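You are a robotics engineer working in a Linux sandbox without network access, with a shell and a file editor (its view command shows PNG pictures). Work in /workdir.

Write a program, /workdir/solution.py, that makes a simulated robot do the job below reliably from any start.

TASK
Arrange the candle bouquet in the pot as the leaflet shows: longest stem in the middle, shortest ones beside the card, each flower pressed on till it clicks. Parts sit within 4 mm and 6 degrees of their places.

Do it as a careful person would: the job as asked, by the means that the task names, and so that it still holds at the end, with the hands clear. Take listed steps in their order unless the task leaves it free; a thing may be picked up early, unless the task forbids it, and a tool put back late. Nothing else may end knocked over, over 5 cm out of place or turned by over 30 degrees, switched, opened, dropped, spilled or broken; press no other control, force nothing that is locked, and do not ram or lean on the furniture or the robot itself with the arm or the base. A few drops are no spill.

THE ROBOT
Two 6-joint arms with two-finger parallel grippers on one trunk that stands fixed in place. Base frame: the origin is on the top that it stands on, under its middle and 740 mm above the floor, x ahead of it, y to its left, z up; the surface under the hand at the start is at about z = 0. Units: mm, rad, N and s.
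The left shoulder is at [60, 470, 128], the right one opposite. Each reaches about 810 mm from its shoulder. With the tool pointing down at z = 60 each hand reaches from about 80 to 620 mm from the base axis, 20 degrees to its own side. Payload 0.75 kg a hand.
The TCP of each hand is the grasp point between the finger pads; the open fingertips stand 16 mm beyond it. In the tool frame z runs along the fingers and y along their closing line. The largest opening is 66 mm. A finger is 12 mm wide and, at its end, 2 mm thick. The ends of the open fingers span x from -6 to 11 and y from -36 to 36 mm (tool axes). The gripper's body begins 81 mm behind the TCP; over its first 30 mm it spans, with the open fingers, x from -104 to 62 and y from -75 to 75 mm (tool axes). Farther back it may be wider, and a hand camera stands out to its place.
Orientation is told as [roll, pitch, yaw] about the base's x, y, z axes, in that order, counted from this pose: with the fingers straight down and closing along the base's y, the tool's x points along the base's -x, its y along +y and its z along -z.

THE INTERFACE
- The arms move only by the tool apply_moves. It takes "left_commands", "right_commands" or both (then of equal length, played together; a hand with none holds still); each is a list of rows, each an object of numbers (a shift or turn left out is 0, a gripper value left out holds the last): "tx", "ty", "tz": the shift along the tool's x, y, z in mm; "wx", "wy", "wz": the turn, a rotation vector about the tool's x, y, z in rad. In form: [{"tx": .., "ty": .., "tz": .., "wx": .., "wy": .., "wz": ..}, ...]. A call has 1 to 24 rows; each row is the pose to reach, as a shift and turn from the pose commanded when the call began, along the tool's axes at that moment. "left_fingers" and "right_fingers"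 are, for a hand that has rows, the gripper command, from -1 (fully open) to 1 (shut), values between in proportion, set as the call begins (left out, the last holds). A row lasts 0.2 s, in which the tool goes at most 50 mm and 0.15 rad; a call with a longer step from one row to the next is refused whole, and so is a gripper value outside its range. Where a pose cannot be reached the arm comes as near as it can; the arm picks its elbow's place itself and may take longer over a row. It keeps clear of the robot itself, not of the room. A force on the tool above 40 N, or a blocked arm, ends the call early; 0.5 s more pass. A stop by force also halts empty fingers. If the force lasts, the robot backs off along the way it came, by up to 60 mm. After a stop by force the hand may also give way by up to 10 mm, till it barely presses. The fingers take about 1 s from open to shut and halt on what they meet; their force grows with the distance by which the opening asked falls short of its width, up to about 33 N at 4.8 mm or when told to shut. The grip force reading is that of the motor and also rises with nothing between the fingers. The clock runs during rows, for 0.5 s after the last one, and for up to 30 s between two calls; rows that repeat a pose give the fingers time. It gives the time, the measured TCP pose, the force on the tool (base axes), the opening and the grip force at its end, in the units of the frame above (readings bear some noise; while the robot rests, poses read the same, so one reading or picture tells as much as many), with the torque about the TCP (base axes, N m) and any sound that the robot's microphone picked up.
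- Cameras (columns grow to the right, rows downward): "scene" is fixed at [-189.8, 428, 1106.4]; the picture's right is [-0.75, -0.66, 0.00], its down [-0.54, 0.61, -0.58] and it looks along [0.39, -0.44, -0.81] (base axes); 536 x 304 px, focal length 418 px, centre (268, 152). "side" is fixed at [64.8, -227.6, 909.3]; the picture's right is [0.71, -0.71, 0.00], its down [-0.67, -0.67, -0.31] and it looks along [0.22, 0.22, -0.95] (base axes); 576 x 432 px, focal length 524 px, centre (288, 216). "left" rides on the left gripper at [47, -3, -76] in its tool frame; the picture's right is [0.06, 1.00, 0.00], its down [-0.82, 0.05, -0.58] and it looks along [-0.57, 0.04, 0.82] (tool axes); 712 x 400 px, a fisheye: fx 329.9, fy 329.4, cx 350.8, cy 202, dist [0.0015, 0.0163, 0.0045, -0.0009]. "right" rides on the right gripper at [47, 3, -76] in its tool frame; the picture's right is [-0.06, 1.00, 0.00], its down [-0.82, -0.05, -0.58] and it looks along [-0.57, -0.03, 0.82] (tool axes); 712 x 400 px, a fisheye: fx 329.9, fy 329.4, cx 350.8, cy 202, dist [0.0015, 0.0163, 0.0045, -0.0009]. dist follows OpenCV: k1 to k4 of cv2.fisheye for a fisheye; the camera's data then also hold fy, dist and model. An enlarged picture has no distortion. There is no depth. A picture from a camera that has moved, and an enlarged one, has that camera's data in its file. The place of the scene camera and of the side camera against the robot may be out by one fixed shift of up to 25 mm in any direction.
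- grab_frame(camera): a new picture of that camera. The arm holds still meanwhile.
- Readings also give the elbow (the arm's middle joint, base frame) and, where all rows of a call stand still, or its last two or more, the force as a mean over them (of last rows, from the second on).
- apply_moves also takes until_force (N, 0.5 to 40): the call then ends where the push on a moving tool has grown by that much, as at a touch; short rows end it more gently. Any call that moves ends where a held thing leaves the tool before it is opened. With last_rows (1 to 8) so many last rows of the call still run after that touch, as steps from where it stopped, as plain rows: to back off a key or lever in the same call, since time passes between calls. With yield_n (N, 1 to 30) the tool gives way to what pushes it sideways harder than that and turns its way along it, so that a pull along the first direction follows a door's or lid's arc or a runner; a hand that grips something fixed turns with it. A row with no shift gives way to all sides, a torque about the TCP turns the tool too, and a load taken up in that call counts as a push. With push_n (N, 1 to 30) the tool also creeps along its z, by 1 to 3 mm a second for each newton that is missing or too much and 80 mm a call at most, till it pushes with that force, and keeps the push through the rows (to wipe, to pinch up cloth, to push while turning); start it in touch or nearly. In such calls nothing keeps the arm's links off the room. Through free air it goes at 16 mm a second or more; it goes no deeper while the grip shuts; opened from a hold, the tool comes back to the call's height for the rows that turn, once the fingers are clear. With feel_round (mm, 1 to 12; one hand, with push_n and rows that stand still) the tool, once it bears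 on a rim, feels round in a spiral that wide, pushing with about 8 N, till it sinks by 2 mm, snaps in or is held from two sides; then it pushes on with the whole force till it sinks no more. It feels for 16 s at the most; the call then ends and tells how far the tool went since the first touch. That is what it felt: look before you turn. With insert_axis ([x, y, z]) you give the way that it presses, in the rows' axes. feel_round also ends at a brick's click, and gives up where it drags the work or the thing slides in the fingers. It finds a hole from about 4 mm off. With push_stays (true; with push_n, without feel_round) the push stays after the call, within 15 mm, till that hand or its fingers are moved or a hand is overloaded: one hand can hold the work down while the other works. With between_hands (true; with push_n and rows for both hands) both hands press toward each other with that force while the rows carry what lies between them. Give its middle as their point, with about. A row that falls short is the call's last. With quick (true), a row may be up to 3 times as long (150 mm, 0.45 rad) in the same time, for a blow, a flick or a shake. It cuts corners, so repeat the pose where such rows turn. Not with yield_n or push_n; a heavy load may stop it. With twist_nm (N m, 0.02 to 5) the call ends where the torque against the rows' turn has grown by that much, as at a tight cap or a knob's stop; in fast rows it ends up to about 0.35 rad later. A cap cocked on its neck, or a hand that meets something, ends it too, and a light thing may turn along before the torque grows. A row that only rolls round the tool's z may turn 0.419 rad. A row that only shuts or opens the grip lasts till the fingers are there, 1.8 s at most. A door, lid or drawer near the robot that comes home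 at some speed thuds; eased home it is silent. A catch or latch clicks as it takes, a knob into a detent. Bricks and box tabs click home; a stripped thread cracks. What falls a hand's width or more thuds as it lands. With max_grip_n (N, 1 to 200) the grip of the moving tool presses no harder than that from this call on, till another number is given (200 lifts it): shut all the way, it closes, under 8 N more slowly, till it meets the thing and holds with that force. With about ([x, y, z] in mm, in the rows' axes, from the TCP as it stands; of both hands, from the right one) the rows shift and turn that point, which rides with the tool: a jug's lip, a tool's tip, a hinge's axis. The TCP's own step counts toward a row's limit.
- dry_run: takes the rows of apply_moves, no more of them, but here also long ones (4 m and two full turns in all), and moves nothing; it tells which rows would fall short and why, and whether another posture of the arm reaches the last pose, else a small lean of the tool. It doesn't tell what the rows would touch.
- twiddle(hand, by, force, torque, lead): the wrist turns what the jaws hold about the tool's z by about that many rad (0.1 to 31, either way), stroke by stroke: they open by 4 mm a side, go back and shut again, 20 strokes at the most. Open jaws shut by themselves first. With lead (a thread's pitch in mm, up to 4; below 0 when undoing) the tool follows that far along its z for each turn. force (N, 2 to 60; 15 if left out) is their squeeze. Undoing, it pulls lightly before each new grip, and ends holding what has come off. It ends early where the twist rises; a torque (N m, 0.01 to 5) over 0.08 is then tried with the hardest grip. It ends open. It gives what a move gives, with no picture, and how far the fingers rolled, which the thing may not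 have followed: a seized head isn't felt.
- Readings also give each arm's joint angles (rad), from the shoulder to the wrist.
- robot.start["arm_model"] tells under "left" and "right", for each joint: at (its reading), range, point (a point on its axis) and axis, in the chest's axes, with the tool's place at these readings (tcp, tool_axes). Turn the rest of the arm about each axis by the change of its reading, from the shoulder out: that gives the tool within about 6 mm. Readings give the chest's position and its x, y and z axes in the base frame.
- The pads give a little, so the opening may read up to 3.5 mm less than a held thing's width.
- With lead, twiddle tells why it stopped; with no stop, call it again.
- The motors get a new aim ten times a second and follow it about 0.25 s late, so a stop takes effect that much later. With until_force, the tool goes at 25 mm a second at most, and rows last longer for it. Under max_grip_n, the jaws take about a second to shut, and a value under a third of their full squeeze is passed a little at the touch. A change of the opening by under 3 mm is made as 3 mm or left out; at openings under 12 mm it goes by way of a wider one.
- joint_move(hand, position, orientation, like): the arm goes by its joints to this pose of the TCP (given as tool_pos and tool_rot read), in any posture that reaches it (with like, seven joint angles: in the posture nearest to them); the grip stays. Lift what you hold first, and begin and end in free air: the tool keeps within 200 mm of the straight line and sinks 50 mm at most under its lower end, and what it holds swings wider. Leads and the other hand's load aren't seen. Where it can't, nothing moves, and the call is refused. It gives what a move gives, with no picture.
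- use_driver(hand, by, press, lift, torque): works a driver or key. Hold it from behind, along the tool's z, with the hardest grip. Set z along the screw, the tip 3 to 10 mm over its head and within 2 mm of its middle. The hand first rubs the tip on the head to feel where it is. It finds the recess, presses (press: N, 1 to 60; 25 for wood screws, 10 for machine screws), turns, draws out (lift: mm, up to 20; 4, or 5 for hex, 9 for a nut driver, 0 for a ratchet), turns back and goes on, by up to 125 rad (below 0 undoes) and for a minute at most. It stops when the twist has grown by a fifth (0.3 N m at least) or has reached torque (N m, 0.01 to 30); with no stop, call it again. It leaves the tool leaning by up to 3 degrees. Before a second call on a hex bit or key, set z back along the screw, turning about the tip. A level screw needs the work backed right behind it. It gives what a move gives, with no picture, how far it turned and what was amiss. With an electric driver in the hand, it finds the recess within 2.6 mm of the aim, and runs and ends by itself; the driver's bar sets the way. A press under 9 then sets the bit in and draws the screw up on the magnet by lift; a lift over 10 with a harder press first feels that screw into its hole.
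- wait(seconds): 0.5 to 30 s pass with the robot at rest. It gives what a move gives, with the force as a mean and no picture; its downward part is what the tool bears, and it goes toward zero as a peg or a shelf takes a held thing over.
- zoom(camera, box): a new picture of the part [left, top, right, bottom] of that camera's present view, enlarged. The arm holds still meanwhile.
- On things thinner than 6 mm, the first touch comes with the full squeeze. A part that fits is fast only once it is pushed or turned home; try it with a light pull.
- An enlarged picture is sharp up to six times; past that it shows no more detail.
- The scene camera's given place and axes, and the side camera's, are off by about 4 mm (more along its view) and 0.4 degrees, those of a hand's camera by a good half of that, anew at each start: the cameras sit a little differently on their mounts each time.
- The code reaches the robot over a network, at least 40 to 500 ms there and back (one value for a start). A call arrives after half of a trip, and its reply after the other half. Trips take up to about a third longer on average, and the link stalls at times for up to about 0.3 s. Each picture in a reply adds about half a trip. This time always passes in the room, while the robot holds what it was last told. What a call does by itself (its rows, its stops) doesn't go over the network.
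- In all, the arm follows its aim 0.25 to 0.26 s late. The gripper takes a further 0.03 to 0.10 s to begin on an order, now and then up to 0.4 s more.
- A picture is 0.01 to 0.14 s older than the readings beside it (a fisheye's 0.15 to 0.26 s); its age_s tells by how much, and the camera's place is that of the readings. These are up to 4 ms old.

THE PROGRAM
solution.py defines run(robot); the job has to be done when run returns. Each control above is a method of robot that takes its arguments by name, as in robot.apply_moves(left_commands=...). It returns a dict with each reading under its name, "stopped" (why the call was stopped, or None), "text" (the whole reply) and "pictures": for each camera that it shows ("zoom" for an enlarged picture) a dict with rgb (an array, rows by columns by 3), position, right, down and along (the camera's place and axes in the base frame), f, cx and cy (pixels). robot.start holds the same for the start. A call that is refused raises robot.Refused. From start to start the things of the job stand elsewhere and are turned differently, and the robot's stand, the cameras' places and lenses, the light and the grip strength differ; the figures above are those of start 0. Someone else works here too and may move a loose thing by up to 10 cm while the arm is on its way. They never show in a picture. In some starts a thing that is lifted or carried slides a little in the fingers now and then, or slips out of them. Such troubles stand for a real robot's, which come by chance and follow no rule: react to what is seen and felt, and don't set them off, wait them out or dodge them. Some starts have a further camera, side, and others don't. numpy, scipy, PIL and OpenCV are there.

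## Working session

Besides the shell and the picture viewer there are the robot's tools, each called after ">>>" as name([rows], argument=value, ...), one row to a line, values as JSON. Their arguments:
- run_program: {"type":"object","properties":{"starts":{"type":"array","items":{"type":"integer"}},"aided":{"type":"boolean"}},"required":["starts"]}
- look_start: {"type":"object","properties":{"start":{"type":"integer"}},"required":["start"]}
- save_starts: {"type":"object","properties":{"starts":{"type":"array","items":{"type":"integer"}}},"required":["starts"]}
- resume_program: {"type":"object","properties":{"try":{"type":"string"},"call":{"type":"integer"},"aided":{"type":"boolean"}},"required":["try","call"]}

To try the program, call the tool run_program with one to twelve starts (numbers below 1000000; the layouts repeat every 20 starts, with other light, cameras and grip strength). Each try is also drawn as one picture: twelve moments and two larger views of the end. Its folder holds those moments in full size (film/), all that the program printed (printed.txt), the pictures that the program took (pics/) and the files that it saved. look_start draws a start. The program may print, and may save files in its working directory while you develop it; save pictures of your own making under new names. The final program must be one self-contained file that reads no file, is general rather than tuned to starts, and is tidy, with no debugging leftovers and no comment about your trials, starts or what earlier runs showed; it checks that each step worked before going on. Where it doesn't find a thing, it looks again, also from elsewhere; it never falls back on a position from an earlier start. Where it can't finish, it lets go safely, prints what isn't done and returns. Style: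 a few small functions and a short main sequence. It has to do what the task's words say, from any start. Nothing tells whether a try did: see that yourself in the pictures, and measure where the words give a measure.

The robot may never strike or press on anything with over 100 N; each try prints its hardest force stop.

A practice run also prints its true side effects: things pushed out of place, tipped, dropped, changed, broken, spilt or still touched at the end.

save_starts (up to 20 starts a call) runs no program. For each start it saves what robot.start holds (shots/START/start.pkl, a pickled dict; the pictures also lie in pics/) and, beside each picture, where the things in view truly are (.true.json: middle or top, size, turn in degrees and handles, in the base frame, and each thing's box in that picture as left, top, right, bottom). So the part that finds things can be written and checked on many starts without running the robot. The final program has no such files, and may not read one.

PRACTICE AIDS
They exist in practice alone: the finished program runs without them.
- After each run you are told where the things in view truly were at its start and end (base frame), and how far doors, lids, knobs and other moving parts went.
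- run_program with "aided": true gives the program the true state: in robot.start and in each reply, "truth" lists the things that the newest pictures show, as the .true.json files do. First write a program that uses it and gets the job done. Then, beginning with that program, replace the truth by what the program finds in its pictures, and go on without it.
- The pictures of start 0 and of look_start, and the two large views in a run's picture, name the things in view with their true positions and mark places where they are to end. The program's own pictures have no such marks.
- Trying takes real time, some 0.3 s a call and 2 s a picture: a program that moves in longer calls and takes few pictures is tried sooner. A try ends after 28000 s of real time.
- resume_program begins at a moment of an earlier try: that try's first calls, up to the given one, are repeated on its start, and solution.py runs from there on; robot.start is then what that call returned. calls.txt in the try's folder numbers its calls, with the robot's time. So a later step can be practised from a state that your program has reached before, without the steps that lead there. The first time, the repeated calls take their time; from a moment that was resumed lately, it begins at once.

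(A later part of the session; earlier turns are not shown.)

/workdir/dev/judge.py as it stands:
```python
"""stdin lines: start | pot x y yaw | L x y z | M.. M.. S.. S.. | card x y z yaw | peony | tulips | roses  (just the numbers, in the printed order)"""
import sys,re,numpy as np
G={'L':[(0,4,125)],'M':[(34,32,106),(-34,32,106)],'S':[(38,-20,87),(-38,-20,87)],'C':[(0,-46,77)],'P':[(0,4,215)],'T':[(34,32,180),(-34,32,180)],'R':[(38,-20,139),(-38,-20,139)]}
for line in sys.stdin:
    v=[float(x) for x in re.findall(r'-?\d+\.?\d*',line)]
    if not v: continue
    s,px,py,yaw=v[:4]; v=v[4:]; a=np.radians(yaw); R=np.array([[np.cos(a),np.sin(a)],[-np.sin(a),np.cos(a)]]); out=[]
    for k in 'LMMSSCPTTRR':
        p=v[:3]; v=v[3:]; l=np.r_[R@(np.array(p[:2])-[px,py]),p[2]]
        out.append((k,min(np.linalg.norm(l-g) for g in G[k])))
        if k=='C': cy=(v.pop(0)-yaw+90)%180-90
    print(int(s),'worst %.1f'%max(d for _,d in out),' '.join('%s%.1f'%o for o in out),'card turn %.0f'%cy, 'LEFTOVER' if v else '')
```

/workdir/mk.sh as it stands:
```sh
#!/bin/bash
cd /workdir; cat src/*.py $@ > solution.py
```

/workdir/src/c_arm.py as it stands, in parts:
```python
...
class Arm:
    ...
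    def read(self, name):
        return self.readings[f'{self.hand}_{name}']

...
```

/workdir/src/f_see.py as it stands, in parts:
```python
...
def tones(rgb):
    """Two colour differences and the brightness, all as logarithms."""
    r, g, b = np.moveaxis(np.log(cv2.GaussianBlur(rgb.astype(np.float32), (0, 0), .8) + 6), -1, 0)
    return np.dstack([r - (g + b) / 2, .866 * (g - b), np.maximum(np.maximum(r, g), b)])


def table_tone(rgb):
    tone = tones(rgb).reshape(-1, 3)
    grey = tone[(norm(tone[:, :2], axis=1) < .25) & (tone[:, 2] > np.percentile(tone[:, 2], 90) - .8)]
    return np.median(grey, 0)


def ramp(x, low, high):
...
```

View /tmp/m.png

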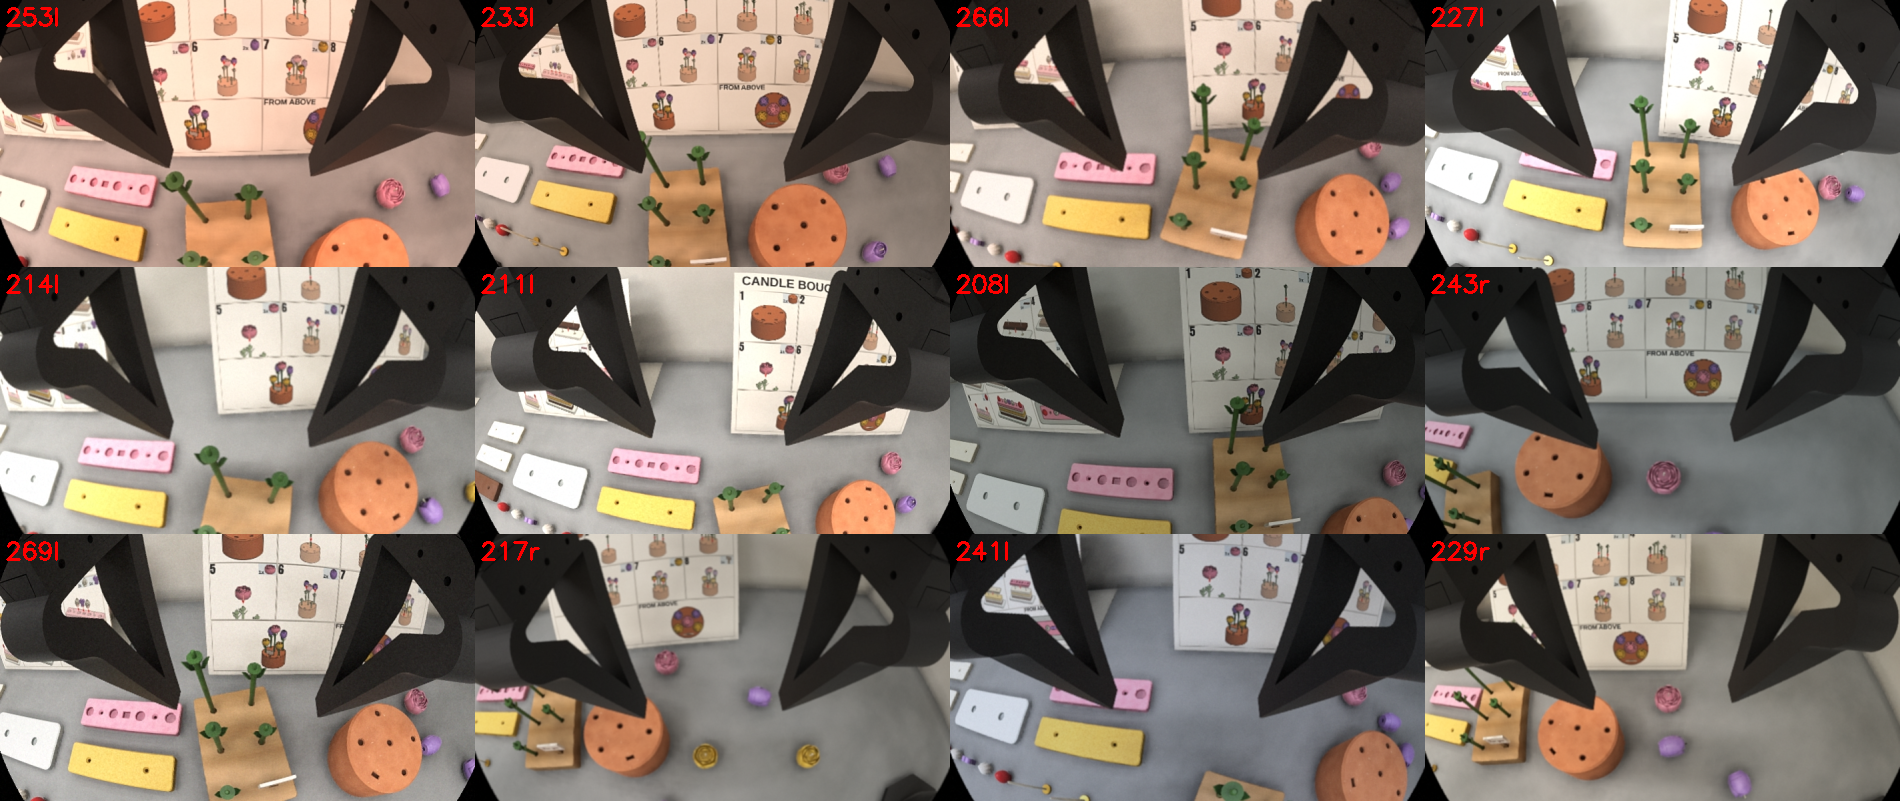

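```bash
cd /workdir && cat > /tmp/w8.py <<'EOF'
exec(open('/workdir/dev/sim.py').read())
def new(rgb):
    tone = tones(rgb).reshape(-1, 3)
    lit = tone[tone[:, 2] > np.percentile(tone[:, 2], 90) - .8]
    return np.median(lit[norm((lit - np.median(lit, 0))[:, :2], axis=1) < .2], 0)
D=[];E=[]
for run in sorted(glob.glob('/workdir/runs/02[2-8]_*')):
    for h in 'left','right':
        rgb=cv2.imread(sorted(glob.glob(f'{run}/pics/0[0-9][0-9]_{h}.png'))[1])[...,::-1]; D.append(new(rgb)-table_tone(rgb))
        cast=np.clip(rgb*np.array([1.1,.85,.75]),0,255).astype(np.uint8); E.append(np.r_[new(cast)-new(rgb),table_tone(cast)-table_tone(rgb)])
np.set_printoptions(precision=3); print(abs(np.array(D)).max(0)); E=np.array(E); print(np.nanmin(E,0),np.nanmax(E,0),np.isnan(E).sum(0))
EOF
python3 /tmp/w8.py 2>/dev/null; python3 - <<'EOF'
def sub(f,a,b):
    s=open(f).read(); assert s.count(a)==1,(f,a,s.count(a)); open(f,'w').write(s.replace(a,b))
sub('/workdir/src/f_see.py','''def table_tone(rgb):
    tone = tones(rgb).reshape(-1, 3)
    grey = tone[(norm(tone[:, :2], axis=1) < .25) & (tone[:, 2] > np.percentile(tone[:, 2], 90) - .8)]
    return np.median(grey, 0)
''','''def table_tone(rgb):
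    """The tone of the grey table, which fills most of the lit part of the picture."""
    tone = tones(rgb).reshape(-1, 3)
    lit = tone[tone[:, 2] > np.percentile(tone[:, 2], 90) - .8]
    return np.median(lit[norm((lit - np.median(lit, 0))[:, :2], axis=1) < .2], 0)
''')
EOF
./mk.sh dev/rec.py
```

```text
[0.001 0.    0.01 ]
[ 0.297  0.101 -0.044 -0.066 -0.09  -0.411] [0.309 0.104 0.092 0.305 0.113 0.452] [ 0  0  0 12 12 12]
```

>>> run_program(starts=[104,253,227,208,217,241], aided=true)

```text
start 104: the program ran to its end; ended at 1842 s after 1231 calls; force stops 0; side effects: none; picture: runs/033_start104/film.png
truly, at the start (base frame, mm): terracotta pot middle [393.0, 26.0, 38.0], turned -2.0 degrees; long flower stem middle [329.0, 227.0, 86.0], turned -85.0 degrees; medium flower stem middle [334.0, 169.0, 67.0], turned -85.0 degrees; medium flower stem middle [270.0, 219.0, 67.0], turned -85.0 degrees; short flower stem middle [275.0, 163.0, 48.0], turned -85.0 degrees; short flower stem middle [210.0, 213.0, 48.0], turned -85.0 degrees; greeting pick middle [215.0, 158.0, 38.0], turned -85.0 degrees; pink peony candle middle [363.0, -189.0, 20.0], turned -78.0 degrees; purple tulip candle middle [230.0, 17.0, 17.0], turned 158.0 degrees; purple tulip candle middle [302.0, -117.0, 17.0], turned -98.0 degrees; yellow rose candle middle [224.0, -137.0, 19.0], turned 164.0 degrees; yellow rose candle middle [40.0, -100.0, 19.0], turned 99.0 degrees; pink wax layer middle [405.0, 390.0, 7.0], turned -90.0 degrees; yellow wax layer middle [320.0, 390.0, 8.0], turned -90.0 degrees; brass-footed wick middle [230.0, 375.0, 45.0], turned -90.0 degrees; stem block middle [272.0, 191.0, 14.0], turned -85.0 degrees
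truly, at the end (base frame, mm): terracotta pot middle [393.0, 26.0, 38.0], turned -2.0 degrees; long flower stem middle [392.0, 30.0, 125.0], turned -46.0 degrees; medium flower stem middle [428.0, 57.0, 106.0], turned -61.0 degrees; medium flower stem middle [360.0, 59.0, 106.0], turned 52.0 degrees; short flower stem middle [431.0, 4.0, 87.0], turned -70.0 degrees; short flower stem middle [354.0, 7.0, 87.0], turned -83.0 degrees; greeting pick middle [392.0, -20.0, 77.0], turned -2.0 degrees; pink peony candle middle [392.0, 30.0, 215.0], turned 11.0 degrees; purple tulip candle middle [428.0, 57.0, 180.0], turned 57.0 degrees; purple tulip candle middle [360.0, 59.0, 180.0], turned 148.0 degrees; yellow rose candle middle [354.0, 7.0, 139.0], turned -139.0 degrees; yellow rose candle middle [431.0, 4.0, 139.0], turned 55.0 degrees; yellow wax layer middle [320.0, 390.0, 8.0], turned -90.0 degrees; brass-footed wick middle [230.0, 375.0, 45.0], turned -90.0 degrees; brass-footed wick middle [230.0, 445.0, 45.0], turned -90.0 degrees; pink wax layer middle [405.0, 390.0, 7.0], turned -90.0 degrees
The bouquet is finished.

start 253: the program ran to its end; ended at 1706 s after 1282 calls; force stops 0; side effects: none; picture: runs/033_start253/film.png
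truly, at the start (base frame, mm): terracotta pot middle [293.0, -82.0, 38.0], turned -85.0 degrees; long flower stem middle [364.0, 109.0, 86.0], turned -81.0 degrees; medium flower stem middle [373.0, 51.0, 67.0], turned -81.0 degrees; medium flower stem middle [305.0, 98.0, 67.0], turned -81.0 degrees; short flower stem middle [313.0, 42.0, 48.0], turned -81.0 degrees; short flower stem middle [246.0, 89.0, 48.0], turned -81.0 degrees; greeting pick middle [254.0, 33.0, 38.0], turned -81.0 degrees; pink peony candle middle [402.0, -177.0, 20.0], turned -6.0 degrees; purple tulip candle middle [253.0, -222.0, 23.0], turned -81.0 degrees; purple tulip candle middle [410.0, -306.0, 17.0], turned -173.0 degrees; yellow rose candle middle [176.0, -148.0, 19.0], turned -179.0 degrees; yellow rose candle middle [158.0, -261.0, 19.0], turned -160.0 degrees; stem block middle [309.0, 70.0, 14.0], turned -81.0 degrees; leaflet middle [579.0, 39.0, 133.0], turned -86.0 degrees; yellow wax layer middle [320.0, 290.0, 8.0], turned -90.0 degrees; brass-footed wick middle [230.0, 275.0, 45.0], turned -90.0 degrees
truly, at the end (base frame, mm): terracotta pot middle [358.0, -93.0, 38.0], turned -87.0 degrees; long flower stem middle [362.0, -92.0, 125.0], turned 15.0 degrees; medium flower stem middle [389.0, -57.0, 106.0], turned -53.0 degrees; medium flower stem middle [392.0, -125.0, 106.0], turned 10.0 degrees; short flower stem middle [337.0, -55.0, 87.0], turned 34.0 degrees; short flower stem middle [340.0, -131.0, 87.0], turned -121.0 degrees; greeting pick middle [312.0, -95.0, 77.0], turned -87.0 degrees; pink peony candle middle [361.0, -93.0, 215.0], turned -112.0 degrees; purple tulip candle middle [389.0, -57.0, 180.0], turned -108.0 degrees; purple tulip candle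 middle [392.0, -125.0, 180.0], turned -53.0 degrees; yellow rose candle middle [337.0, -54.0, 139.0], turned 156.0 degrees; yellow rose candle middle [340.0, -131.0, 139.0], turned 108.0 degrees; brass-footed wick middle [230.0, 345.0, 45.0], turned -90.0 degrees; yellow wax layer middle [320.0, 290.0, 8.0], turned -90.0 degrees; wax strawberry middle [225.0, 435.0, 16.0], turned -90.0 degrees; brass-footed wick middle [230.0, 275.0, 45.0], turned -90.0 degrees
Trouble: the pot is not where it was.
Trouble: the pot is not where it was.
Trouble: the tulip is not where it was.
The bouquet is finished.

start 227: the program ran to its end; ended at 2066 s after 1339 calls; force stops 0; side effects: none; picture: runs/033_start227/film.png
truly, at the start (base frame, mm): terracotta pot middle [345.0, -12.0, 38.0], turned -87.0 degrees; long flower stem middle [424.0, 195.0, 86.0], turned -86.0 degrees; medium flower stem middle [428.0, 137.0, 67.0], turned -86.0 degrees; medium flower stem middle [364.0, 189.0, 67.0], turned -86.0 degrees; short flower stem middle [368.0, 133.0, 48.0], turned -86.0 degrees; short flower stem middle [304.0, 184.0, 48.0], turned -86.0 degrees; greeting pick middle [308.0, 128.0, 38.0], turned -86.0 degrees; pink peony candle middle [387.0, -156.0, 20.0], turned -35.0 degrees; purple tulip candle middle [211.0, -109.0, 23.0], turned -81.0 degrees; purple tulip candle middle [373.0, -233.0, 17.0], turned 80.0 degrees; yellow rose candle middle [147.0, -121.0, 19.0], turned -157.0 degrees; yellow rose candle middle [175.0, -202.0, 19.0], turned 121.0 degrees; stem block middle [366.0, 161.0, 14.0], turned -86.0 degrees; brass-footed wick middle [230.0, 325.0, 45.0], turned -90.0 degrees; yellow wax layer middle [320.0, 340.0, 8.0], turned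 -90.0 degrees; leaflet middle [571.0, -30.0, 133.0], turned -90.0 degrees
truly, at the end (base frame, mm): terracotta pot middle [303.0, 30.0, 38.0], turned -87.0 degrees; long flower stem middle [309.0, 31.0, 125.0], turned -102.0 degrees; medium flower stem middle [337.0, -2.0, 106.0], turned -102.0 degrees; medium flower stem middle [333.0, 64.0, 106.0], turned 144.0 degrees; short flower stem middle [282.0, 67.0, 87.0], turned 81.0 degrees; short flower stem middle [285.0, -9.0, 87.0], turned -85.0 degrees; greeting pick middle [309.0, 127.0, 38.0], turned -85.0 degrees; pink peony candle middle [313.0, 31.0, 215.0], turned -93.0 degrees; purple tulip candle middle [334.0, 62.0, 180.0], turned -131.0 degrees; purple tulip candle middle [337.0, -2.0, 180.0], turned -58.0 degrees; yellow rose candle middle [285.0, -10.0, 139.0], turned -118.0 degrees; yellow rose candle middle [283.0, 66.0, 139.0], turned 162.0 degrees; yellow wax layer middle [320.0, 340.0, 8.0], turned -90.0 degrees; brass-footed wick middle [230.0, 395.0, 45.0], turned -90.0 degrees; brass-footed wick middle [230.0, 325.0, 45.0], turned -90.0 degrees; pink wax layer middle [405.0, 340.0, 7.0], turned -90.0 degrees
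Trouble: the pot is not where it was.
Trouble: the greeting pick cannot be brought to its place.
Trouble: the greeting pick cannot be brought to its place.
Trouble: the greeting pick cannot be brought to its place.
Trouble: the greeting pick cannot be brought to its place.
Trouble: the greeting pick cannot be brought to its place.
Trouble: the greeting pick cannot be brought to its place.
Trouble: the greeting pick cannot be brought to its place.
Not done: greeting pick.

start 208: the program ran to its end; ended at 1725 s after 1077 calls; force stops 0; side effects: none; picture: runs/033_start208/film.png
truly, at the start (base frame, mm): terracotta pot middle [278.0, 65.0, 38.0], turned -100.0 degrees; long flower stem middle [451.0, 259.0, 86.0], turned -90.0 degrees; medium flower stem middle [452.0, 201.0, 67.0], turned -90.0 degrees; medium flower stem middle [391.0, 257.0, 67.0], turned -90.0 degrees; short flower stem middle [392.0, 201.0, 48.0], turned -90.0 degrees; short flower stem middle [331.0, 256.0, 48.0], turned -90.0 degrees; greeting pick middle [332.0, 200.0, 38.0], turned -90.0 degrees; pink peony candle middle [376.0, -60.0, 20.0], turned 25.0 degrees; purple tulip candle middle [273.0, -51.0, 17.0], turned -136.0 degrees; purple tulip candle middle [321.0, -154.0, 17.0], turned 93.0 degrees; yellow rose candle middle [153.0, 53.0, 19.0], turned -28.0 degrees; yellow rose candle middle [122.0, -108.0, 19.0], turned 161.0 degrees; stem block middle [391.0, 229.0, 14.0], turned -90.0 degrees; yellow wax layer middle [320.0, 440.0, 8.0], turned -90.0 degrees; pink wax layer middle [405.0, 440.0, 7.0], turned -90.0 degrees; brass-footed wick middle [230.0, 425.0, 45.0], turned -90.0 degrees
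truly, at the end (base frame, mm): terracotta pot middle [278.0, 65.0, 38.0], turned -99.0 degrees; long flower stem middle [281.0, 65.0, 125.0], turned -111.0 degrees; medium flower stem middle [304.0, 27.0, 106.0], turned 52.0 degrees; medium flower stem middle [314.0, 94.0, 106.0], turned -89.0 degrees; short flower stem middle [264.0, 106.0, 87.0], turned -56.0 degrees; short flower stem middle [252.0, 31.0, 87.0], turned -143.0 degrees; greeting pick middle [232.0, 73.0, 77.0], turned 81.0 degrees; pink peony candle middle [281.0, 65.0, 215.0], turned -26.0 degrees; purple tulip candle middle [314.0, 94.0, 180.0], turned 62.0 degrees; purple tulip candle middle [304.0, 27.0, 180.0], turned -72.0 degrees; yellow rose candle middle [264.0, 106.0, 139.0], turned -64.0 degrees; yellow rose candle middle [252.0, 31.0, 139.0], turned 42.0 degrees; brass-footed wick middle [230.0, 425.0, 45.0], turned -90.0 degrees; yellow wax layer middle [320.0, 440.0, 8.0], turned -90.0 degrees; pink wax layer middle [405.0, 440.0, 7.0], turned -90.0 degrees; brass-footed wick middle [230.0, 495.0, 45.0], turned -90.0 degrees
The bouquet is finished.

start 217: the program ran to its end; ended at 2131 s after 1183 calls; force stops 0; side effects: none; picture: runs/033_start217/film.png
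truly, at the start (base frame, mm): terracotta pot middle [337.0, 21.0, 38.0], turned -71.0 degrees; long flower stem middle [424.0, 224.0, 86.0], turned -84.0 degrees; medium flower stem middle [431.0, 166.0, 67.0], turned -84.0 degrees; medium flower stem middle [365.0, 215.0, 67.0], turned -84.0 degrees; short flower stem middle [371.0, 159.0, 48.0], turned -84.0 degrees; short flower stem middle [306.0, 208.0, 48.0], turned -84.0 degrees; greeting pick middle [312.0, 153.0, 38.0], turned -84.0 degrees; pink peony candle middle [487.0, -42.0, 20.0], turned -152.0 degrees; purple tulip candle middle [219.0, -27.0, 23.0], turned -63.0 degrees; purple tulip candle middle [395.0, -209.0, 17.0], turned 70.0 degrees; yellow rose candle middle [300.0, -97.0, 19.0], turned -91.0 degrees; yellow rose candle middle [270.0, -266.0, 19.0], turned -139.0 degrees; stem block middle [368.0, 187.0, 14.0], turned -84.0 degrees; brass-footed wick middle [280.0, 375.0, 45.0], turned -90.0 degrees; yellow wax layer middle [370.0, 390.0, 8.0], turned -90.0 degrees; pink wax layer middle [455.0, 390.0, 7.0], turned -90.0 degrees
truly, at the end (base frame, mm): terracotta pot middle [337.0, 21.0, 38.0], turned -71.0 degrees; long flower stem middle [341.0, 22.0, 125.0], turned -95.0 degrees; medium flower stem middle [379.0, -1.0, 106.0], turned -82.0 degrees; medium flower stem middle [357.0, 63.0, 106.0], turned -40.0 degrees; short flower stem middle [305.0, 50.0, 87.0], turned 47.0 degrees; short flower stem middle [330.0, -22.0, 87.0], turned -75.0 degrees; greeting pick middle [294.0, 6.0, 77.0], turned -72.0 degrees; pink peony candle middle [341.0, 21.0, 215.0], turned -150.0 degrees; purple tulip candle middle [357.0, 63.0, 180.0], turned -153.0 degrees; purple tulip candle middle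 [379.0, -1.0, 180.0], turned -23.0 degrees; yellow rose candle middle [305.0, 50.0, 139.0], turned -86.0 degrees; yellow rose candle middle [330.0, -22.0, 139.0], turned -25.0 degrees; brass-footed wick middle [280.0, 375.0, 45.0], turned -90.0 degrees; brass-footed wick middle [280.0, 445.0, 45.0], turned -90.0 degrees; yellow wax layer middle [370.0, 390.0, 8.0], turned -90.0 degrees; pink wax layer middle [455.0, 390.0, 7.0], turned -90.0 degrees
The bouquet is finished.

start 241: the program ran to its end; ended at 1673 s after 1196 calls; force stops 0; side effects: none; picture: runs/033_start241/film.png
truly, at the start (base frame, mm): terracotta pot middle [315.0, -18.0, 38.0], turned -176.0 degrees; long flower stem middle [313.0, 191.0, 86.0], turned -107.0 degrees; medium flower stem middle [296.0, 135.0, 67.0], turned -107.0 degrees; medium flower stem middle [255.0, 206.0, 67.0], turned -107.0 degrees; short flower stem middle [239.0, 153.0, 48.0], turned -107.0 degrees; short flower stem middle [198.0, 224.0, 48.0], turned -107.0 degrees; greeting pick middle [181.0, 171.0, 38.0], turned -107.0 degrees; pink peony candle middle [464.0, -58.0, 20.0], turned 18.0 degrees; purple tulip candle middle [402.0, -134.0, 17.0], turned 75.0 degrees; purple tulip candle middle [336.0, -151.0, 17.0], turned -34.0 degrees; yellow rose candle middle [152.0, -79.0, 19.0], turned 161.0 degrees; yellow rose candle middle [287.0, -253.0, 19.0], turned 110.0 degrees; stem block middle [247.0, 179.0, 14.0], turned -107.0 degrees; brass-footed wick middle [280.0, 375.0, 45.0], turned -90.0 degrees; yellow wax layer middle [370.0, 390.0, 8.0], turned -90.0 degrees; pink wax layer middle [455.0, 390.0, 7.0], turned -90.0 degrees
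truly, at the end (base frame, mm): terracotta pot middle [313.0, -19.0, 38.0], turned -179.0 degrees; long flower stem middle [312.0, -23.0, 125.0], turned -55.0 degrees; medium flower stem middle [347.0, -50.0, 106.0], turned -100.0 degrees; medium flower stem middle [279.0, -52.0, 106.0], turned 57.0 degrees; short flower stem middle [350.0, 3.0, 87.0], turned -59.0 degrees; short flower stem middle [274.0, 2.0, 87.0], turned -33.0 degrees; greeting pick middle [311.0, 28.0, 77.0], turned -178.0 degrees; pink peony candle middle [312.0, -23.0, 215.0], turned -51.0 degrees; purple tulip candle middle [279.0, -52.0, 180.0], turned -142.0 degrees; purple tulip candle middle [347.0, -50.0, 180.0], turned -38.0 degrees; yellow rose candle middle [350.0, 3.0, 139.0], turned 172.0 degrees; yellow rose candle middle [273.0, 3.0, 139.0], turned -141.0 degrees; brass-footed wick middle [280.0, 375.0, 45.0], turned -90.0 degrees; brass-footed wick middle [280.0, 445.0, 45.0], turned -90.0 degrees; yellow wax layer middle [370.0, 390.0, 8.0], turned -90.0 degrees; pink wax layer middle [455.0, 390.0, 7.0], turned -90.0 degrees
The bouquet is finished.
```

```bash
cd /workdir; python3 dev/judge.py <<'EOF'
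104 393 26 -2 392 30 125 428 57 106 360 59 106 431 4 87 354 7 87 392 -20 77 -2 392 30 215 428 57 180 360 59 180 354 7 139 431 4 139
253 358 -93 -87 362 -92 125 389 -57 106 392 -125 106 337 -55 87 340 -131 87 312 -95 77 -87 361 -93 215 389 -57 180 392 -125 180 337 -54 139 340 -131 139
208 278 65 -99 281 65 125 304 27 106 314 94 106 264 106 87 252 31 87 232 73 77 81 281 65 215 314 94 180 304 27 180 264 106 139 252 31 139
217 337 21 -71 341 22 125 379 -1 106 357 63 106 305 50 87 330 -22 87 294 6 77 -72 341 21 215 357 63 180 379 -1 180 305 50 139 330 -22 139
241 313 -19 -179 312 -23 125 347 -50 106 279 -52 106 350 3 87 274 2 87 311 28 77 -178 312 -23 215 279 -52 180 347 -50 180 350 3 139 273 3 139
EOF
for s in 227 253; do echo == $s; ./lg 033_start$s | grep -vE "snap|CHECK" | cut -c1-125 | head -19; done; cat dev/dry.py
```

```text
104 worst 1.1 L1.1 M0.2 M0.2 S1.0 S0.5 C0.6 P1.1 T0.2 T0.2 R0.5 R1.0 card turn 0 
253 worst 2.3 L0.8 M0.9 M0.4 S1.5 S1.0 C0.4 P1.0 T0.9 T0.4 R2.3 R1.0 card turn 0 
208 worst 1.1 L1.1 M0.7 M1.0 S0.4 S0.5 C1.0 P1.1 T1.0 T0.7 R0.4 R0.5 card turn 0 
217 worst 1.3 L0.4 M0.7 M1.0 S0.8 S0.7 C0.5 P1.3 T1.0 T0.7 R0.8 R0.7 card turn -1 
241 worst 3.1 L1.1 M0.7 M0.7 S1.5 S1.8 C1.6 P1.1 T0.7 T0.7 R1.5 R3.1 card turn 1 
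== 227
90 TROUBLE the pot is not where it was ['attempt', 'arrange', 'survey', 'calibrate']
214 PLAN long [425.7 188.2 84.9 y100 t1.5](424 195 86 y-86 t2) left merit 7.4 tilt 45 z 105 w 7 0 
286 PLAN mediu[429.6 131.4 66.1 y99 t0.3](428 138 67 y-86 t0) left merit 7.3 tilt 45 z 57 w 7 1 
362 PLAN mediu[366.8 183.8 64.3 y93 t0.5](363 189 67 y-86 t0) left merit 7.3 tilt 45 z 69 w 7 2 
434 PLAN short[305.9 179.3 47.8 y3 t0.3](303 184 48 y-86 t0) left merit 7.2 tilt 45 z 43 w 7 3 
505 PLAN short[370.2 125.7 48.0 y91 t0.4](368 132 48 y-85 t0) left merit 5.2 tilt 55 z 44 w 7 4 
576 PLAN peony[384.9 -162.5 19.5 y4 t0.0](387 -156 20 y-35 t0) right merit 8.4 tilt 30 z 26 w 47 5 
668 PLAN tulip[209.8 -112.5 22.5 y2 t0.0](211 -109 23 y-81 t0) left merit 8.1 tilt 20 z 25 w 33 7 
764 PLAN tulip[369.5 -239.3 16.6 y-101 t89.5](373 -233 17 y80 t90) right merit 8.1 tilt 30 z 21 w 33 6 
861 PLAN rose[172.2 -203.9 18.5 y4 t0.0](175 -202 19 y121 t0) left merit 7.3 tilt 40 z 19 w 38 9 
948 PLAN rose[145.2 -123.1 18.5 y2 t0.0](147 -121 19 y-157 t0) right merit 8.2 tilt 30 z 24 w 38 8 
1034 PLAN greet[310.0 121.7 37.8 y94 t1.3](309 127 38 y-85 t0) right merit -28.3 tilt 90 z 48 w 42 10 RELAY [ 188.6 -241.3 4.
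1034 TROUBLE the greeting pick cannot be brought to its place ['attempt', 'arrange', 'work']
1086 PLAN greet[310.3 121.0 37.1 y94 t1.3](309 127 38 y-85 t0) right merit -27.9 tilt 90 z 48 w 42 10 RELAY [ 109.9 -173.1 4.
1086 TROUBLE the greeting pick cannot be brought to its place ['attempt', 'arrange', 'work']
1136 PLAN greet[311.0 120.5 36.4 y94 t0.4](309 127 38 y-85 t0) right merit -26.4 tilt 90 z 56 w 42 10 RELAY [ 315.3 -138.6 4.
1136 TROUBLE the greeting pick cannot be brought to its place ['attempt', 'arrange', 'work']
1187 PLAN greet[310.5 121.0 36.7 y94 t0.6](309 127 38 y-85 t0) left merit -25.1 tilt 20 z 59 w 4 10 RELAY [ 299.7 -196.3 4. ]
1187 TROUBLE the greeting pick cannot be brought to its place ['attempt', 'arrange', 'work']
== 253
97 TROUBLE the pot is not where it was ['attempt', 'arrange', 'survey', 'calibrate']
227 PLAN long [365.1 109.5 85.2 y-10 t2.0](364 109 86 y-81 t2) left merit 7.5 tilt 45 z 105 w 7 0 
301 PLAN mediu[305.5 98.8 65.6 y97 t0.2](304 98 67 y-81 t0) right merit 7.0 tilt 45 z 75 w 7 1 
377 PLAN mediu[373.0 52.2 65.4 y92 t0.2](372 52 67 y-81 t0) left merit 8.8 tilt 45 z 69 w 7 2 
449 PLAN short[245.6 89.0 48.1 y5 t0.3](245 88 48 y-81 t0) left merit 7.2 tilt 55 z 46 w 7 3 
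523 PLAN short[314.9 41.4 48.5 y166 t0.2](314 41 48 y-79 t0) left merit 7.3 tilt 45 z 43 w 7 4 
553 TROUBLE the pot is not where it was ['work', 'deliver', 'line_up', 'measure', 'find_again']
566 TROUBLE no free way for the right arm ['arrange', 'survey', 'sweep', 'turn_to', 'travel']
644 PLAN peony[402.5 -176.0 19.5 y-1 t0.0](402 -177 20 y-6 t0) right merit 8.2 tilt 20 z 23 w 47 5 
733 PLAN tulip[253.3 -220.5 22.5 y1 t0.0](253 -222 23 y-81 t0) right merit 4.6 tilt 10 z 25 w 33 7 
739 TROUBLE the tulip is not where it was ['attempt', 'arrange', 'work', 'take', 'seize']
793 PLAN tulip[253.3 -219.9 22.5 y-0 t0.0](253 -222 23 y-81 t0) left merit 5.4 tilt 40 z 25 w 33 7 
893 PLAN tulip[410.0 -305.1 16.6 y6 t89.9](410 -306 17 y-173 t90) right merit 5.9 tilt 80 z 15 w 33 6 
981 PLAN rose[175.8 -147.0 18.5 y-2 t0.0](176 -148 19 y-179 t0) right merit 8.2 tilt 30 z 20 w 38 9 
1075 PLAN rose[157.5 -259.8 18.5 y5 t0.0](158 -261 19 y-160 t0) right merit 8.0 tilt 30 z 24 w 38 8 
1152 PLAN greet[255.2 31.8 36.7 y100 t0.5](254 31 38 y-80 t0) right merit 5.3 tilt 30 z 59 w 42 10 
1238 # STRAIGHTEN peony [-4.8 -1.3 0. ]
1282 END 11
exec(open('/workdir/dev/sim.py').read())
class View:
    def __init__(s,room,arm,points=None,border=0): s.room=room; s.pose=arm.eye(arm.q); s.other_tool=room.other(arm).tool(); s.arm=arm
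def fit(thing,*a,**k): return thing.pose,1.
def watch(*a): pass
def upside_down(*a): return 0
def refit(g,*a): return g[0],1.
def stands(f,v): return f.pose[2,2]>.9
Arm.holds=lambda s:True
_grip=Arm.grip
def _g(s,o): _grip(s,o)
Arm.glide_=Arm.glide
def _glide(s,way,step,rest=0,**k):
    s.command=way[-1]; s.robot.r=dict(s.robot.r,**{s.hand+'_finger_gap':max(s.opening,s.width)}); s.readings.update(s.robot.put(s.hand,s.command)); s.readings['clicked']=False
Arm.glide=_glide
def _go(s,tool,*a,**k): s.glide([s.reach(tool)-SAG],1); return 0
Arm.slide=Arm.settle=Arm.creep=_go
def _lower(s,tool,force,*a):
    if force>30: tool=rise(15)@tool
    _go(s,tool); s.readings['clicked']=force>30; return 0
Arm.lower=_lower
def snapshot(room,arm): return dict(pot=room.pot.pose,loose=[(t.kind.name,t.pose) for t in room.loose],placed={PLACES.index(p):t.pose for p,t in room.placed.items()},far=room.far,left=room.left,
      arms={a.hand:dict(q=a.q,cal=a.calibration,mount=a.mount,gap=a.read('finger_gap'),width=a.width,load=a.load and (a.load.kind.name,a.load.pose)) for a in room.arms})
PROBLEMS=[]; STATS=[]
_travel=travel
def travel(room,arm,*goals):
    if goals and not passable(room,arm,arm.q,goals[0],room.safety(arm,np.array([arm.q,goals[0]])),40): PROBLEMS.append((snapshot(room,arm),arm.hand,goals[0],sys._getframe(1).f_code.co_name))
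    return _travel(room,arm,*goals)
_plan=plan
def plan(room,part,place):
    m=_plan(room,part,place); STATS.append('%d%s%s%.0f'%(PLACES.index(place),m.arm.hand[0],'' if m.place else 'R',m.merit)); return m
def survey(room):
    for a in room.arms: park(room,a)
    STATS.append('turned')
if __name__=='__main__':
  for n in map(int,sys.argv[1:]):
    room=make_room(n); t=time.process_time(); STATS.clear(); PROBLEMS.clear()
    for a in room.arms: a.glide([REST-SAG],1)
    for _ in range(25):
        if len(room.placed)==11 or room.setbacks>3: break
        try: work(room)
        except Trouble as e:
            import traceback; STATS.append('<%s %s>'%(e,[f.name for f in traceback.extract_tb(e.__traceback__)][2:-2])); room.setbacks+=1
            for a in room.arms: a.glide([REST-SAG],1)
    if room.home is not None: turn_pot(room,home_merit); STATS.append('home %.1f'%home_merit(room))
    for pl in TALL if len(room.placed)==11 else ():
        for a in (0,1,2):
            try: straighten(room,room.placed[pl],4*np.array([np.cos(a),np.sin(a),0])); STATS.append('s')
            except Trouble as e: STATS.append('<%s>'%e); [x.glide([REST-SAG],1) for x in room.arms]
    print(n,len(room.placed),'cpu %.0f'%(time.process_time()-t),*STATS,flush=True); pickle.dump(PROBLEMS,open(f'/tmp/prob{n}.pkl','wb'))
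```

```bash
cd /workdir && ls && ls dev src old && cat mk.sh && cat src/e_plan.py
```

```text
dev
lg
mk.sh
old
pics
runs
shots
solution.py
src
start0
dev:
base.py
candstats.py
cardtest.py
drop.py
dry.py
dyn.py
dyn2.py
extremes.py
flowerset.py
judge.py
kin1.py
kin2.py
kin3.py
lib.py
mont.py
pot1.py
pot2.py
prof.py
rec.py
regress.py
sim.py
surveytest.py
t1.py
t2.py
t3.py
t4.py
ts.py
tul.py
watchtest.py

old:
src_a
src_b
src_c
src_d
src_e
src_f
src_g
src_h

src:
a_geometry.py
b_kit.py
c_arm.py
d_move.py
e_plan.py
f_see.py
g_pot.py
h_survey.py
i_work.py
#!/bin/bash
cd /workdir; cat src/*.py $@ > solution.py
# ---------------------------------------------------------------- planning

class Room:
    """What the arms have to keep clear of."""

    def __init__(self, robot):
        self.readings = dict(robot.start, clicked=False)
        self.arms = [Arm(robot, hand, self.readings) for hand in SIDES]
        self.calibrated = False
        self.pot = None
        self.home = None        # where the pot stood, if it has been turned since
        self.loose = []
        self.placed = {}        # for each of the PLACES that is filled, the part in it
        self.unseen = 190       # the height up to which anything may stand, till the table has been seen
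        self.far = 440          # the table is free of the leaflet up to this x
        self.left = 360         # and of the next kit up to this y
        self.setbacks = 0       # the troubles since a part was last placed
        self.tried = []         # the arms that have gone for a part since then

    def other(self, arm):
        return self.arms[arm is self.arms[0]]

    def things(self, but=None):
        return [thing for thing in [self.pot, *self.placed.values(), *self.loose] if thing and thing is not but]

    def held(self):
        return [Thing(arm.load.kind, arm.tool() @ arm.load.pose) for arm in self.arms if arm.load]

    def extend(self, things):
        """The leaflet stands somewhere beyond these things."""
        self.far = max(self.far, *(thing.points[:, 0].max() + 10 for thing in things))

    def space(self, points, things):
        """The free space round points. The table and the block count as lower for fingertips, which may touch them."""
        x, y, z = np.moveaxis(points.astype(np.float32), -1, 0)
        top = np.minimum.reduce([z - self.unseen] + [distance(thing, points) for thing in things if thing.kind is BLOCK])
        table, trunk = np.maximum(top + 3, np.minimum(3 * top + 6, 9)), np.hypot(x, y)
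        leaflet, next_kit = .8 * (self.far - x) + .58 * z, np.maximum(self.left - y, z - 100)
        free = [table, leaflet, next_kit, x + 150, 640 - x, 620 - abs(y), trunk - 28, np.maximum(trunk - 58, z - 70)]
        return np.minimum.reduce(free + [distance(thing, points) for thing in things if thing.kind is not BLOCK])

    def clearance(self, arm, q, gap, things, load=None):
        centres, radii = arm.balls(q, gap, load)
        return (self.space(centres, things) - radii).min(-1)

    def apart(self, arm, q, other_q):
        """How far the arm at q is from the other arm at other_q."""
        other = self.other(arm)
        (a, ra), (b, rb) = arm.balls(q, arm.opening, arm.load), other.balls(other_q[None], other.opening, other.load)
        a, ra, b, rb = a[:, ra > 5], ra[ra > 5], b[0, rb > 5], rb[rb > 5]
        square = (a * a).sum(-1)[..., None] + (b * b).sum(-1) - 2 * a @ b.T
        return (np.sqrt(abs(square)) - ra[:, None] - rb).min((1, 2))

    def safety(self, arm, q):
        free = self.clearance(arm, q, arm.read('finger_gap'), self.things(), arm.load)
        return np.minimum(free, self.apart(arm, q, self.other(arm).q) - 20)


def passable(room, arm, a, b, margins, wide):
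    """Whether the way from joint angles a to b is clear by wide; near its ends it may be as tight as they are."""
    ends = arm.balls(np.linspace(a, b, 5), OPEN)[0]
    length = norm(np.diff(ends, axis=0), axis=-1).max(-1).sum()
    share = np.linspace(0, 1, int(length / 20) + 3)[1:-1]
    need = np.minimum(margins[0] + .1 * length * share, margins[1] + .1 * length * (1 - share)) - 3
    for part in (slice(1, None, 3), slice(None)):
        if len(share[part]) and (room.safety(arm, a + np.outer(share[part], b - a)) < np.minimum(need[part], wide)).any():
            return False
    return True


def scatter(arm, ends):
    """Joint angles round the ends of a way: raised, drawn back, folded towards the rest pose, with the wrist turned."""
    tools, (up, back, inward, fold, unwind, stir) = arm.tool(ends), RANDOM.random((6, 45, 2, 1)) ** 1.5
    home = unit(([60, -470 * arm.side, 0] - tools[:, :3, 3]) * [1, 1, 0])
    q = arm.solve(shift(up * [0, 0, 280] - 100 * back * tools[:, :3, 2] + 220 * inward * home) @ tools, ends)
    wrist = np.arange(6) > 2
    q += fold * np.where(wrist, unwind, 1) * (REST - q) + wrist * stir * RANDOM.normal(0, .7, q.shape)
    return np.r_[[REST], q[slack(q) > 0]]


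def detour(room, arm, goal, wide):
    """A short way to goal that is clear by wide; or None."""
    ends = np.array([arm.q, goal])
    nodes = scatter(arm, ends)
    nodes = np.r_[ends, nodes[room.safety(arm, nodes) > wide]]
    margin, free = room.safety(arm, nodes), set()
    tight = np.r_[0, 0, 80 / np.minimum(margin[2:], 150)]
    cost = norm((nodes[:, None] - nodes) * [1, 1, 1, .3, .4, .2], axis=-1) * (2 + tight + tight[:, None]) + .8
    for _ in range(200):
        following, legs = dijkstra(cost, indices=1, return_predecessors=True)[1], [(0, 0)]
        if following[0] < 0:
            break
        while legs[-1][1] != 1:
            legs.append((legs[-1][1], following[legs[-1][1]]))
        for i, j in legs[1:]:
            if (i, j) not in free and not passable(room, arm, nodes[i], nodes[j], margin[[i, j]], wide):
                cost[i, j] = cost[j, i] = np.inf
                break
            free.add((i, j))
        else:
            return [nodes[j] for _, j in legs[1:]]


def travel(room, arm, *goals):
    """Go to one of the goals (joint angles), by as wide a way as can be found."""
    for wide, goal in product((40, 40, 28, 28, 18, 18, 18, 12, 12, 12), goals):
        way = detour(room, arm, goal, wide)
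        if way:
            for q in way:
                arm.swing(q)
            return
    raise NoWay(f'no free way for the {arm.hand} arm')


def park(room, arm):
    if abs(arm.q - REST).max() > .1:
        travel(room, arm, REST)
    if not arm.load and arm.opening < OPEN:
        arm.grip(OPEN)


def rate(room, arm, part, pose, grasps):
    """For each grasp and turn, by what margin the arm can come, hold the part at pose, and go."""
    tools = pose @ part.kind.turns @ np.array([grasp.tool for grasp in grasps])[:, None]
    widths = np.array([grasp.width for grasp in grasps])
    q = arm.solve(tools, np.zeros(6))
    stages = [(arm.solve(tools @ rise(-d), q), SPARE) for d in (0, 20, 45)]
    stages += [(arm.solve(rise(d) @ tools, q), 0) for d in (20, 45)]
    free = np.min([np.minimum(60 * slack(v) + 2, 40 * (abs(v[..., 4]) - .1)) for v, _ in stages], 0)
    free[np.max([abs(v - q).max(-1) for v, _ in stages], 0) > .7] = -9
    limber = free.clip(0, 30) / 20
    for (v, spare), width in product(stages, np.unique(widths)):
        live = (free > 0) & (widths == width)[:, None]
        free[live] = np.minimum(free[live], room.clearance(arm, v[live], width + spare, room.things(but=part)))
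    free[free > 0] = np.minimum(free[free > 0], room.apart(arm, stages[2][0][free > 0], REST) - 45)
    roomy = free.copy()
    for height in 40, 90:
        v = arm.solve(rise(height) @ tools[free > 0] @ rise(-45), q[free > 0])
        roomy[free > 0] = np.minimum(roomy[free > 0], room.clearance(arm, v, widths.min() + SPARE, room.things(but=part)))
    own = []
    for grasp in grasps:
        balls = hand_balls(grasp.width + SPARE)
        own.append((distance(Thing(part.kind, inv(grasp.tool)), balls[:, :3]) - balls[:, 3]).min())
    return np.minimum(free, np.clip(np.add(own, 3), -9, 7)[:, None]) + roomy.clip(0, 30) / 10 + limber - 1


@dataclass(eq=False)
class Move:
    """One arm takes the part in this grasp, for a place in the bouquet or else for a spot on the table."""
    merit: float
    arm: Arm
    part: Thing
    grasp: Grasp
    place: Thing = None
    spot: np.ndarray = None


def best_move(room, part, goal):
    """The arm and the grasp that suit both taking the part and setting it down at goal."""
    moves, grasps = [], part.kind.grasps
    for arm in room.arms:
        pick, put = (rate(room, arm, part, pose, grasps) for pose in (part.pose, goal))
        for grasp, turn, margin in zip(grasps, pick.argmax(1), np.minimum(pick.max(1), put.max(1))):
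            merit = margin - grasp.cost - 3 * max(3 - margin, 0) - 9 * (margin < 0) - min(2 * room.tried.count(arm), 4)
            moves.append(Move(merit, arm, part, replace(grasp, tool=part.kind.turns[turn] @ grasp.tool)))
    return max(moves, key=lambda move: move.merit)


def free_spots(room, kind, count):
    """Poses in which a part may be put down on the open table."""
    points = RANDOM.uniform([120, -250, 0], [400, 200, 0], (300, 3))
    free = np.minimum.reduce([distance(thing, points) for thing in room.things()] + [norm(points, axis=1) - 70])
    points = points[np.argsort(-np.minimum(free, 60 + kind.length / 3) - RANDOM.random(300))[:count]]
    lying = rise(min(kind.solids[0][:-2]) + 2) @ spin(np.pi / 2, 1, 2) @ rise(-kind.centre)
    return [shift(point) @ (rise(1) if kind in FLOWERS and i % 2 else spin(RANDOM.uniform(0, 7)) @ lying)
            for i, point in enumerate(points)]


def release_pose(room, place):
    """Where a part is let go: a flower pressed home, the others just short of the floor of their hole."""
    return room.pot.pose @ place.pose @ rise(0 if place in STEM_UNDER else SHORT_BY)


def plan(room, part, place):
    """Bring the part to its place, or first to a spot on the table where it can be taken better."""
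    goal = release_pose(room, place)
    best = replace(best_move(room, part, goal), place=place)
    for spot in free_spots(room, part.kind, 16) if best.merit < 1 else ():
        first = best_move(room, part, spot)
        merit = min(first.merit, best_move(room, Thing(part.kind, spot), goal).merit) - 2
        if merit > best.merit:
            best = replace(first, merit=merit, spot=spot)
    return best


def slot_merit(room):
    """How well a hand can put the card in with the pot as it stands, best of all straight from where the card is."""
    goal, card = release_pose(room, PLACES[-1]), next(thing for thing in room.loose if thing.kind is CARD)
    return max(best_move(room, card, goal).merit, *(rate(room, arm, card, goal, CARD.grasps).max() - 4 for arm in room.arms))


def home_merit(room):
    """Above zero if the pot is as good as back where it stood."""
    off = untwist(inv(room.home) @ room.pot.pose)
    return 6 - max(norm(off[:2]) / 6, np.degrees(abs(off[5])) / 3)


def pulled(room, handle, angle):
    """The room as it will be once the pot is pulled round by the stem in this place."""
    pivot, after = room.pot.pose @ shift(-TRAIL * unit(handle.pose[:3, 3] * [1, 1, 0])), copy(room)
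    after.pot, after.placed = copy(room.pot), {place: copy(part) for place, part in room.placed.items()}
    move_pot(after, pivot @ spin(angle) @ inv(pivot) @ room.pot.pose)
    return after


def plan_turn(room, merit_of):
    """The grip on a stem, and the angle by which to pull the pot round, that lead to the best merit."""
    options, now = [], merit_of(room)
    for handle, angle in product(HANDLES, np.radians(range(-90, 91, 10))):
        stem, stages = room.placed[handle], [pulled(room, handle, share * angle) for share in (0, .8, 1.05)]
        merit = min(map(merit_of, stages[1:])) - abs(angle)
        elbowroom = min(room.space(carry(stage.pot.pose, lathe((62, -55))), room.loose).min() for stage in stages[1:])
        for arm in room.arms if merit > now and elbowroom > 14 else ():
            free = np.min([rate(stage, arm, part, nearest_turn(part.pose, stem.pose), LOW_GRASPS)
                           for stage in stages for part in [stage.placed[handle]]], 0)
            i, turn = np.unravel_index(free.argmax(), free.shape)
            grasp = replace(LOW_GRASPS[i], tool=TURNS[turn] @ LOW_GRASPS[i].tool)
            if free.max() > 2:
                options.append((Move(merit + min(2 * free.max() - 8, free.max() / 2), arm, stem, grasp, handle), angle))
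    if not options:
        raise Trouble('the pot cannot be turned')
    return max(options, key=lambda option: option[0].merit)
```

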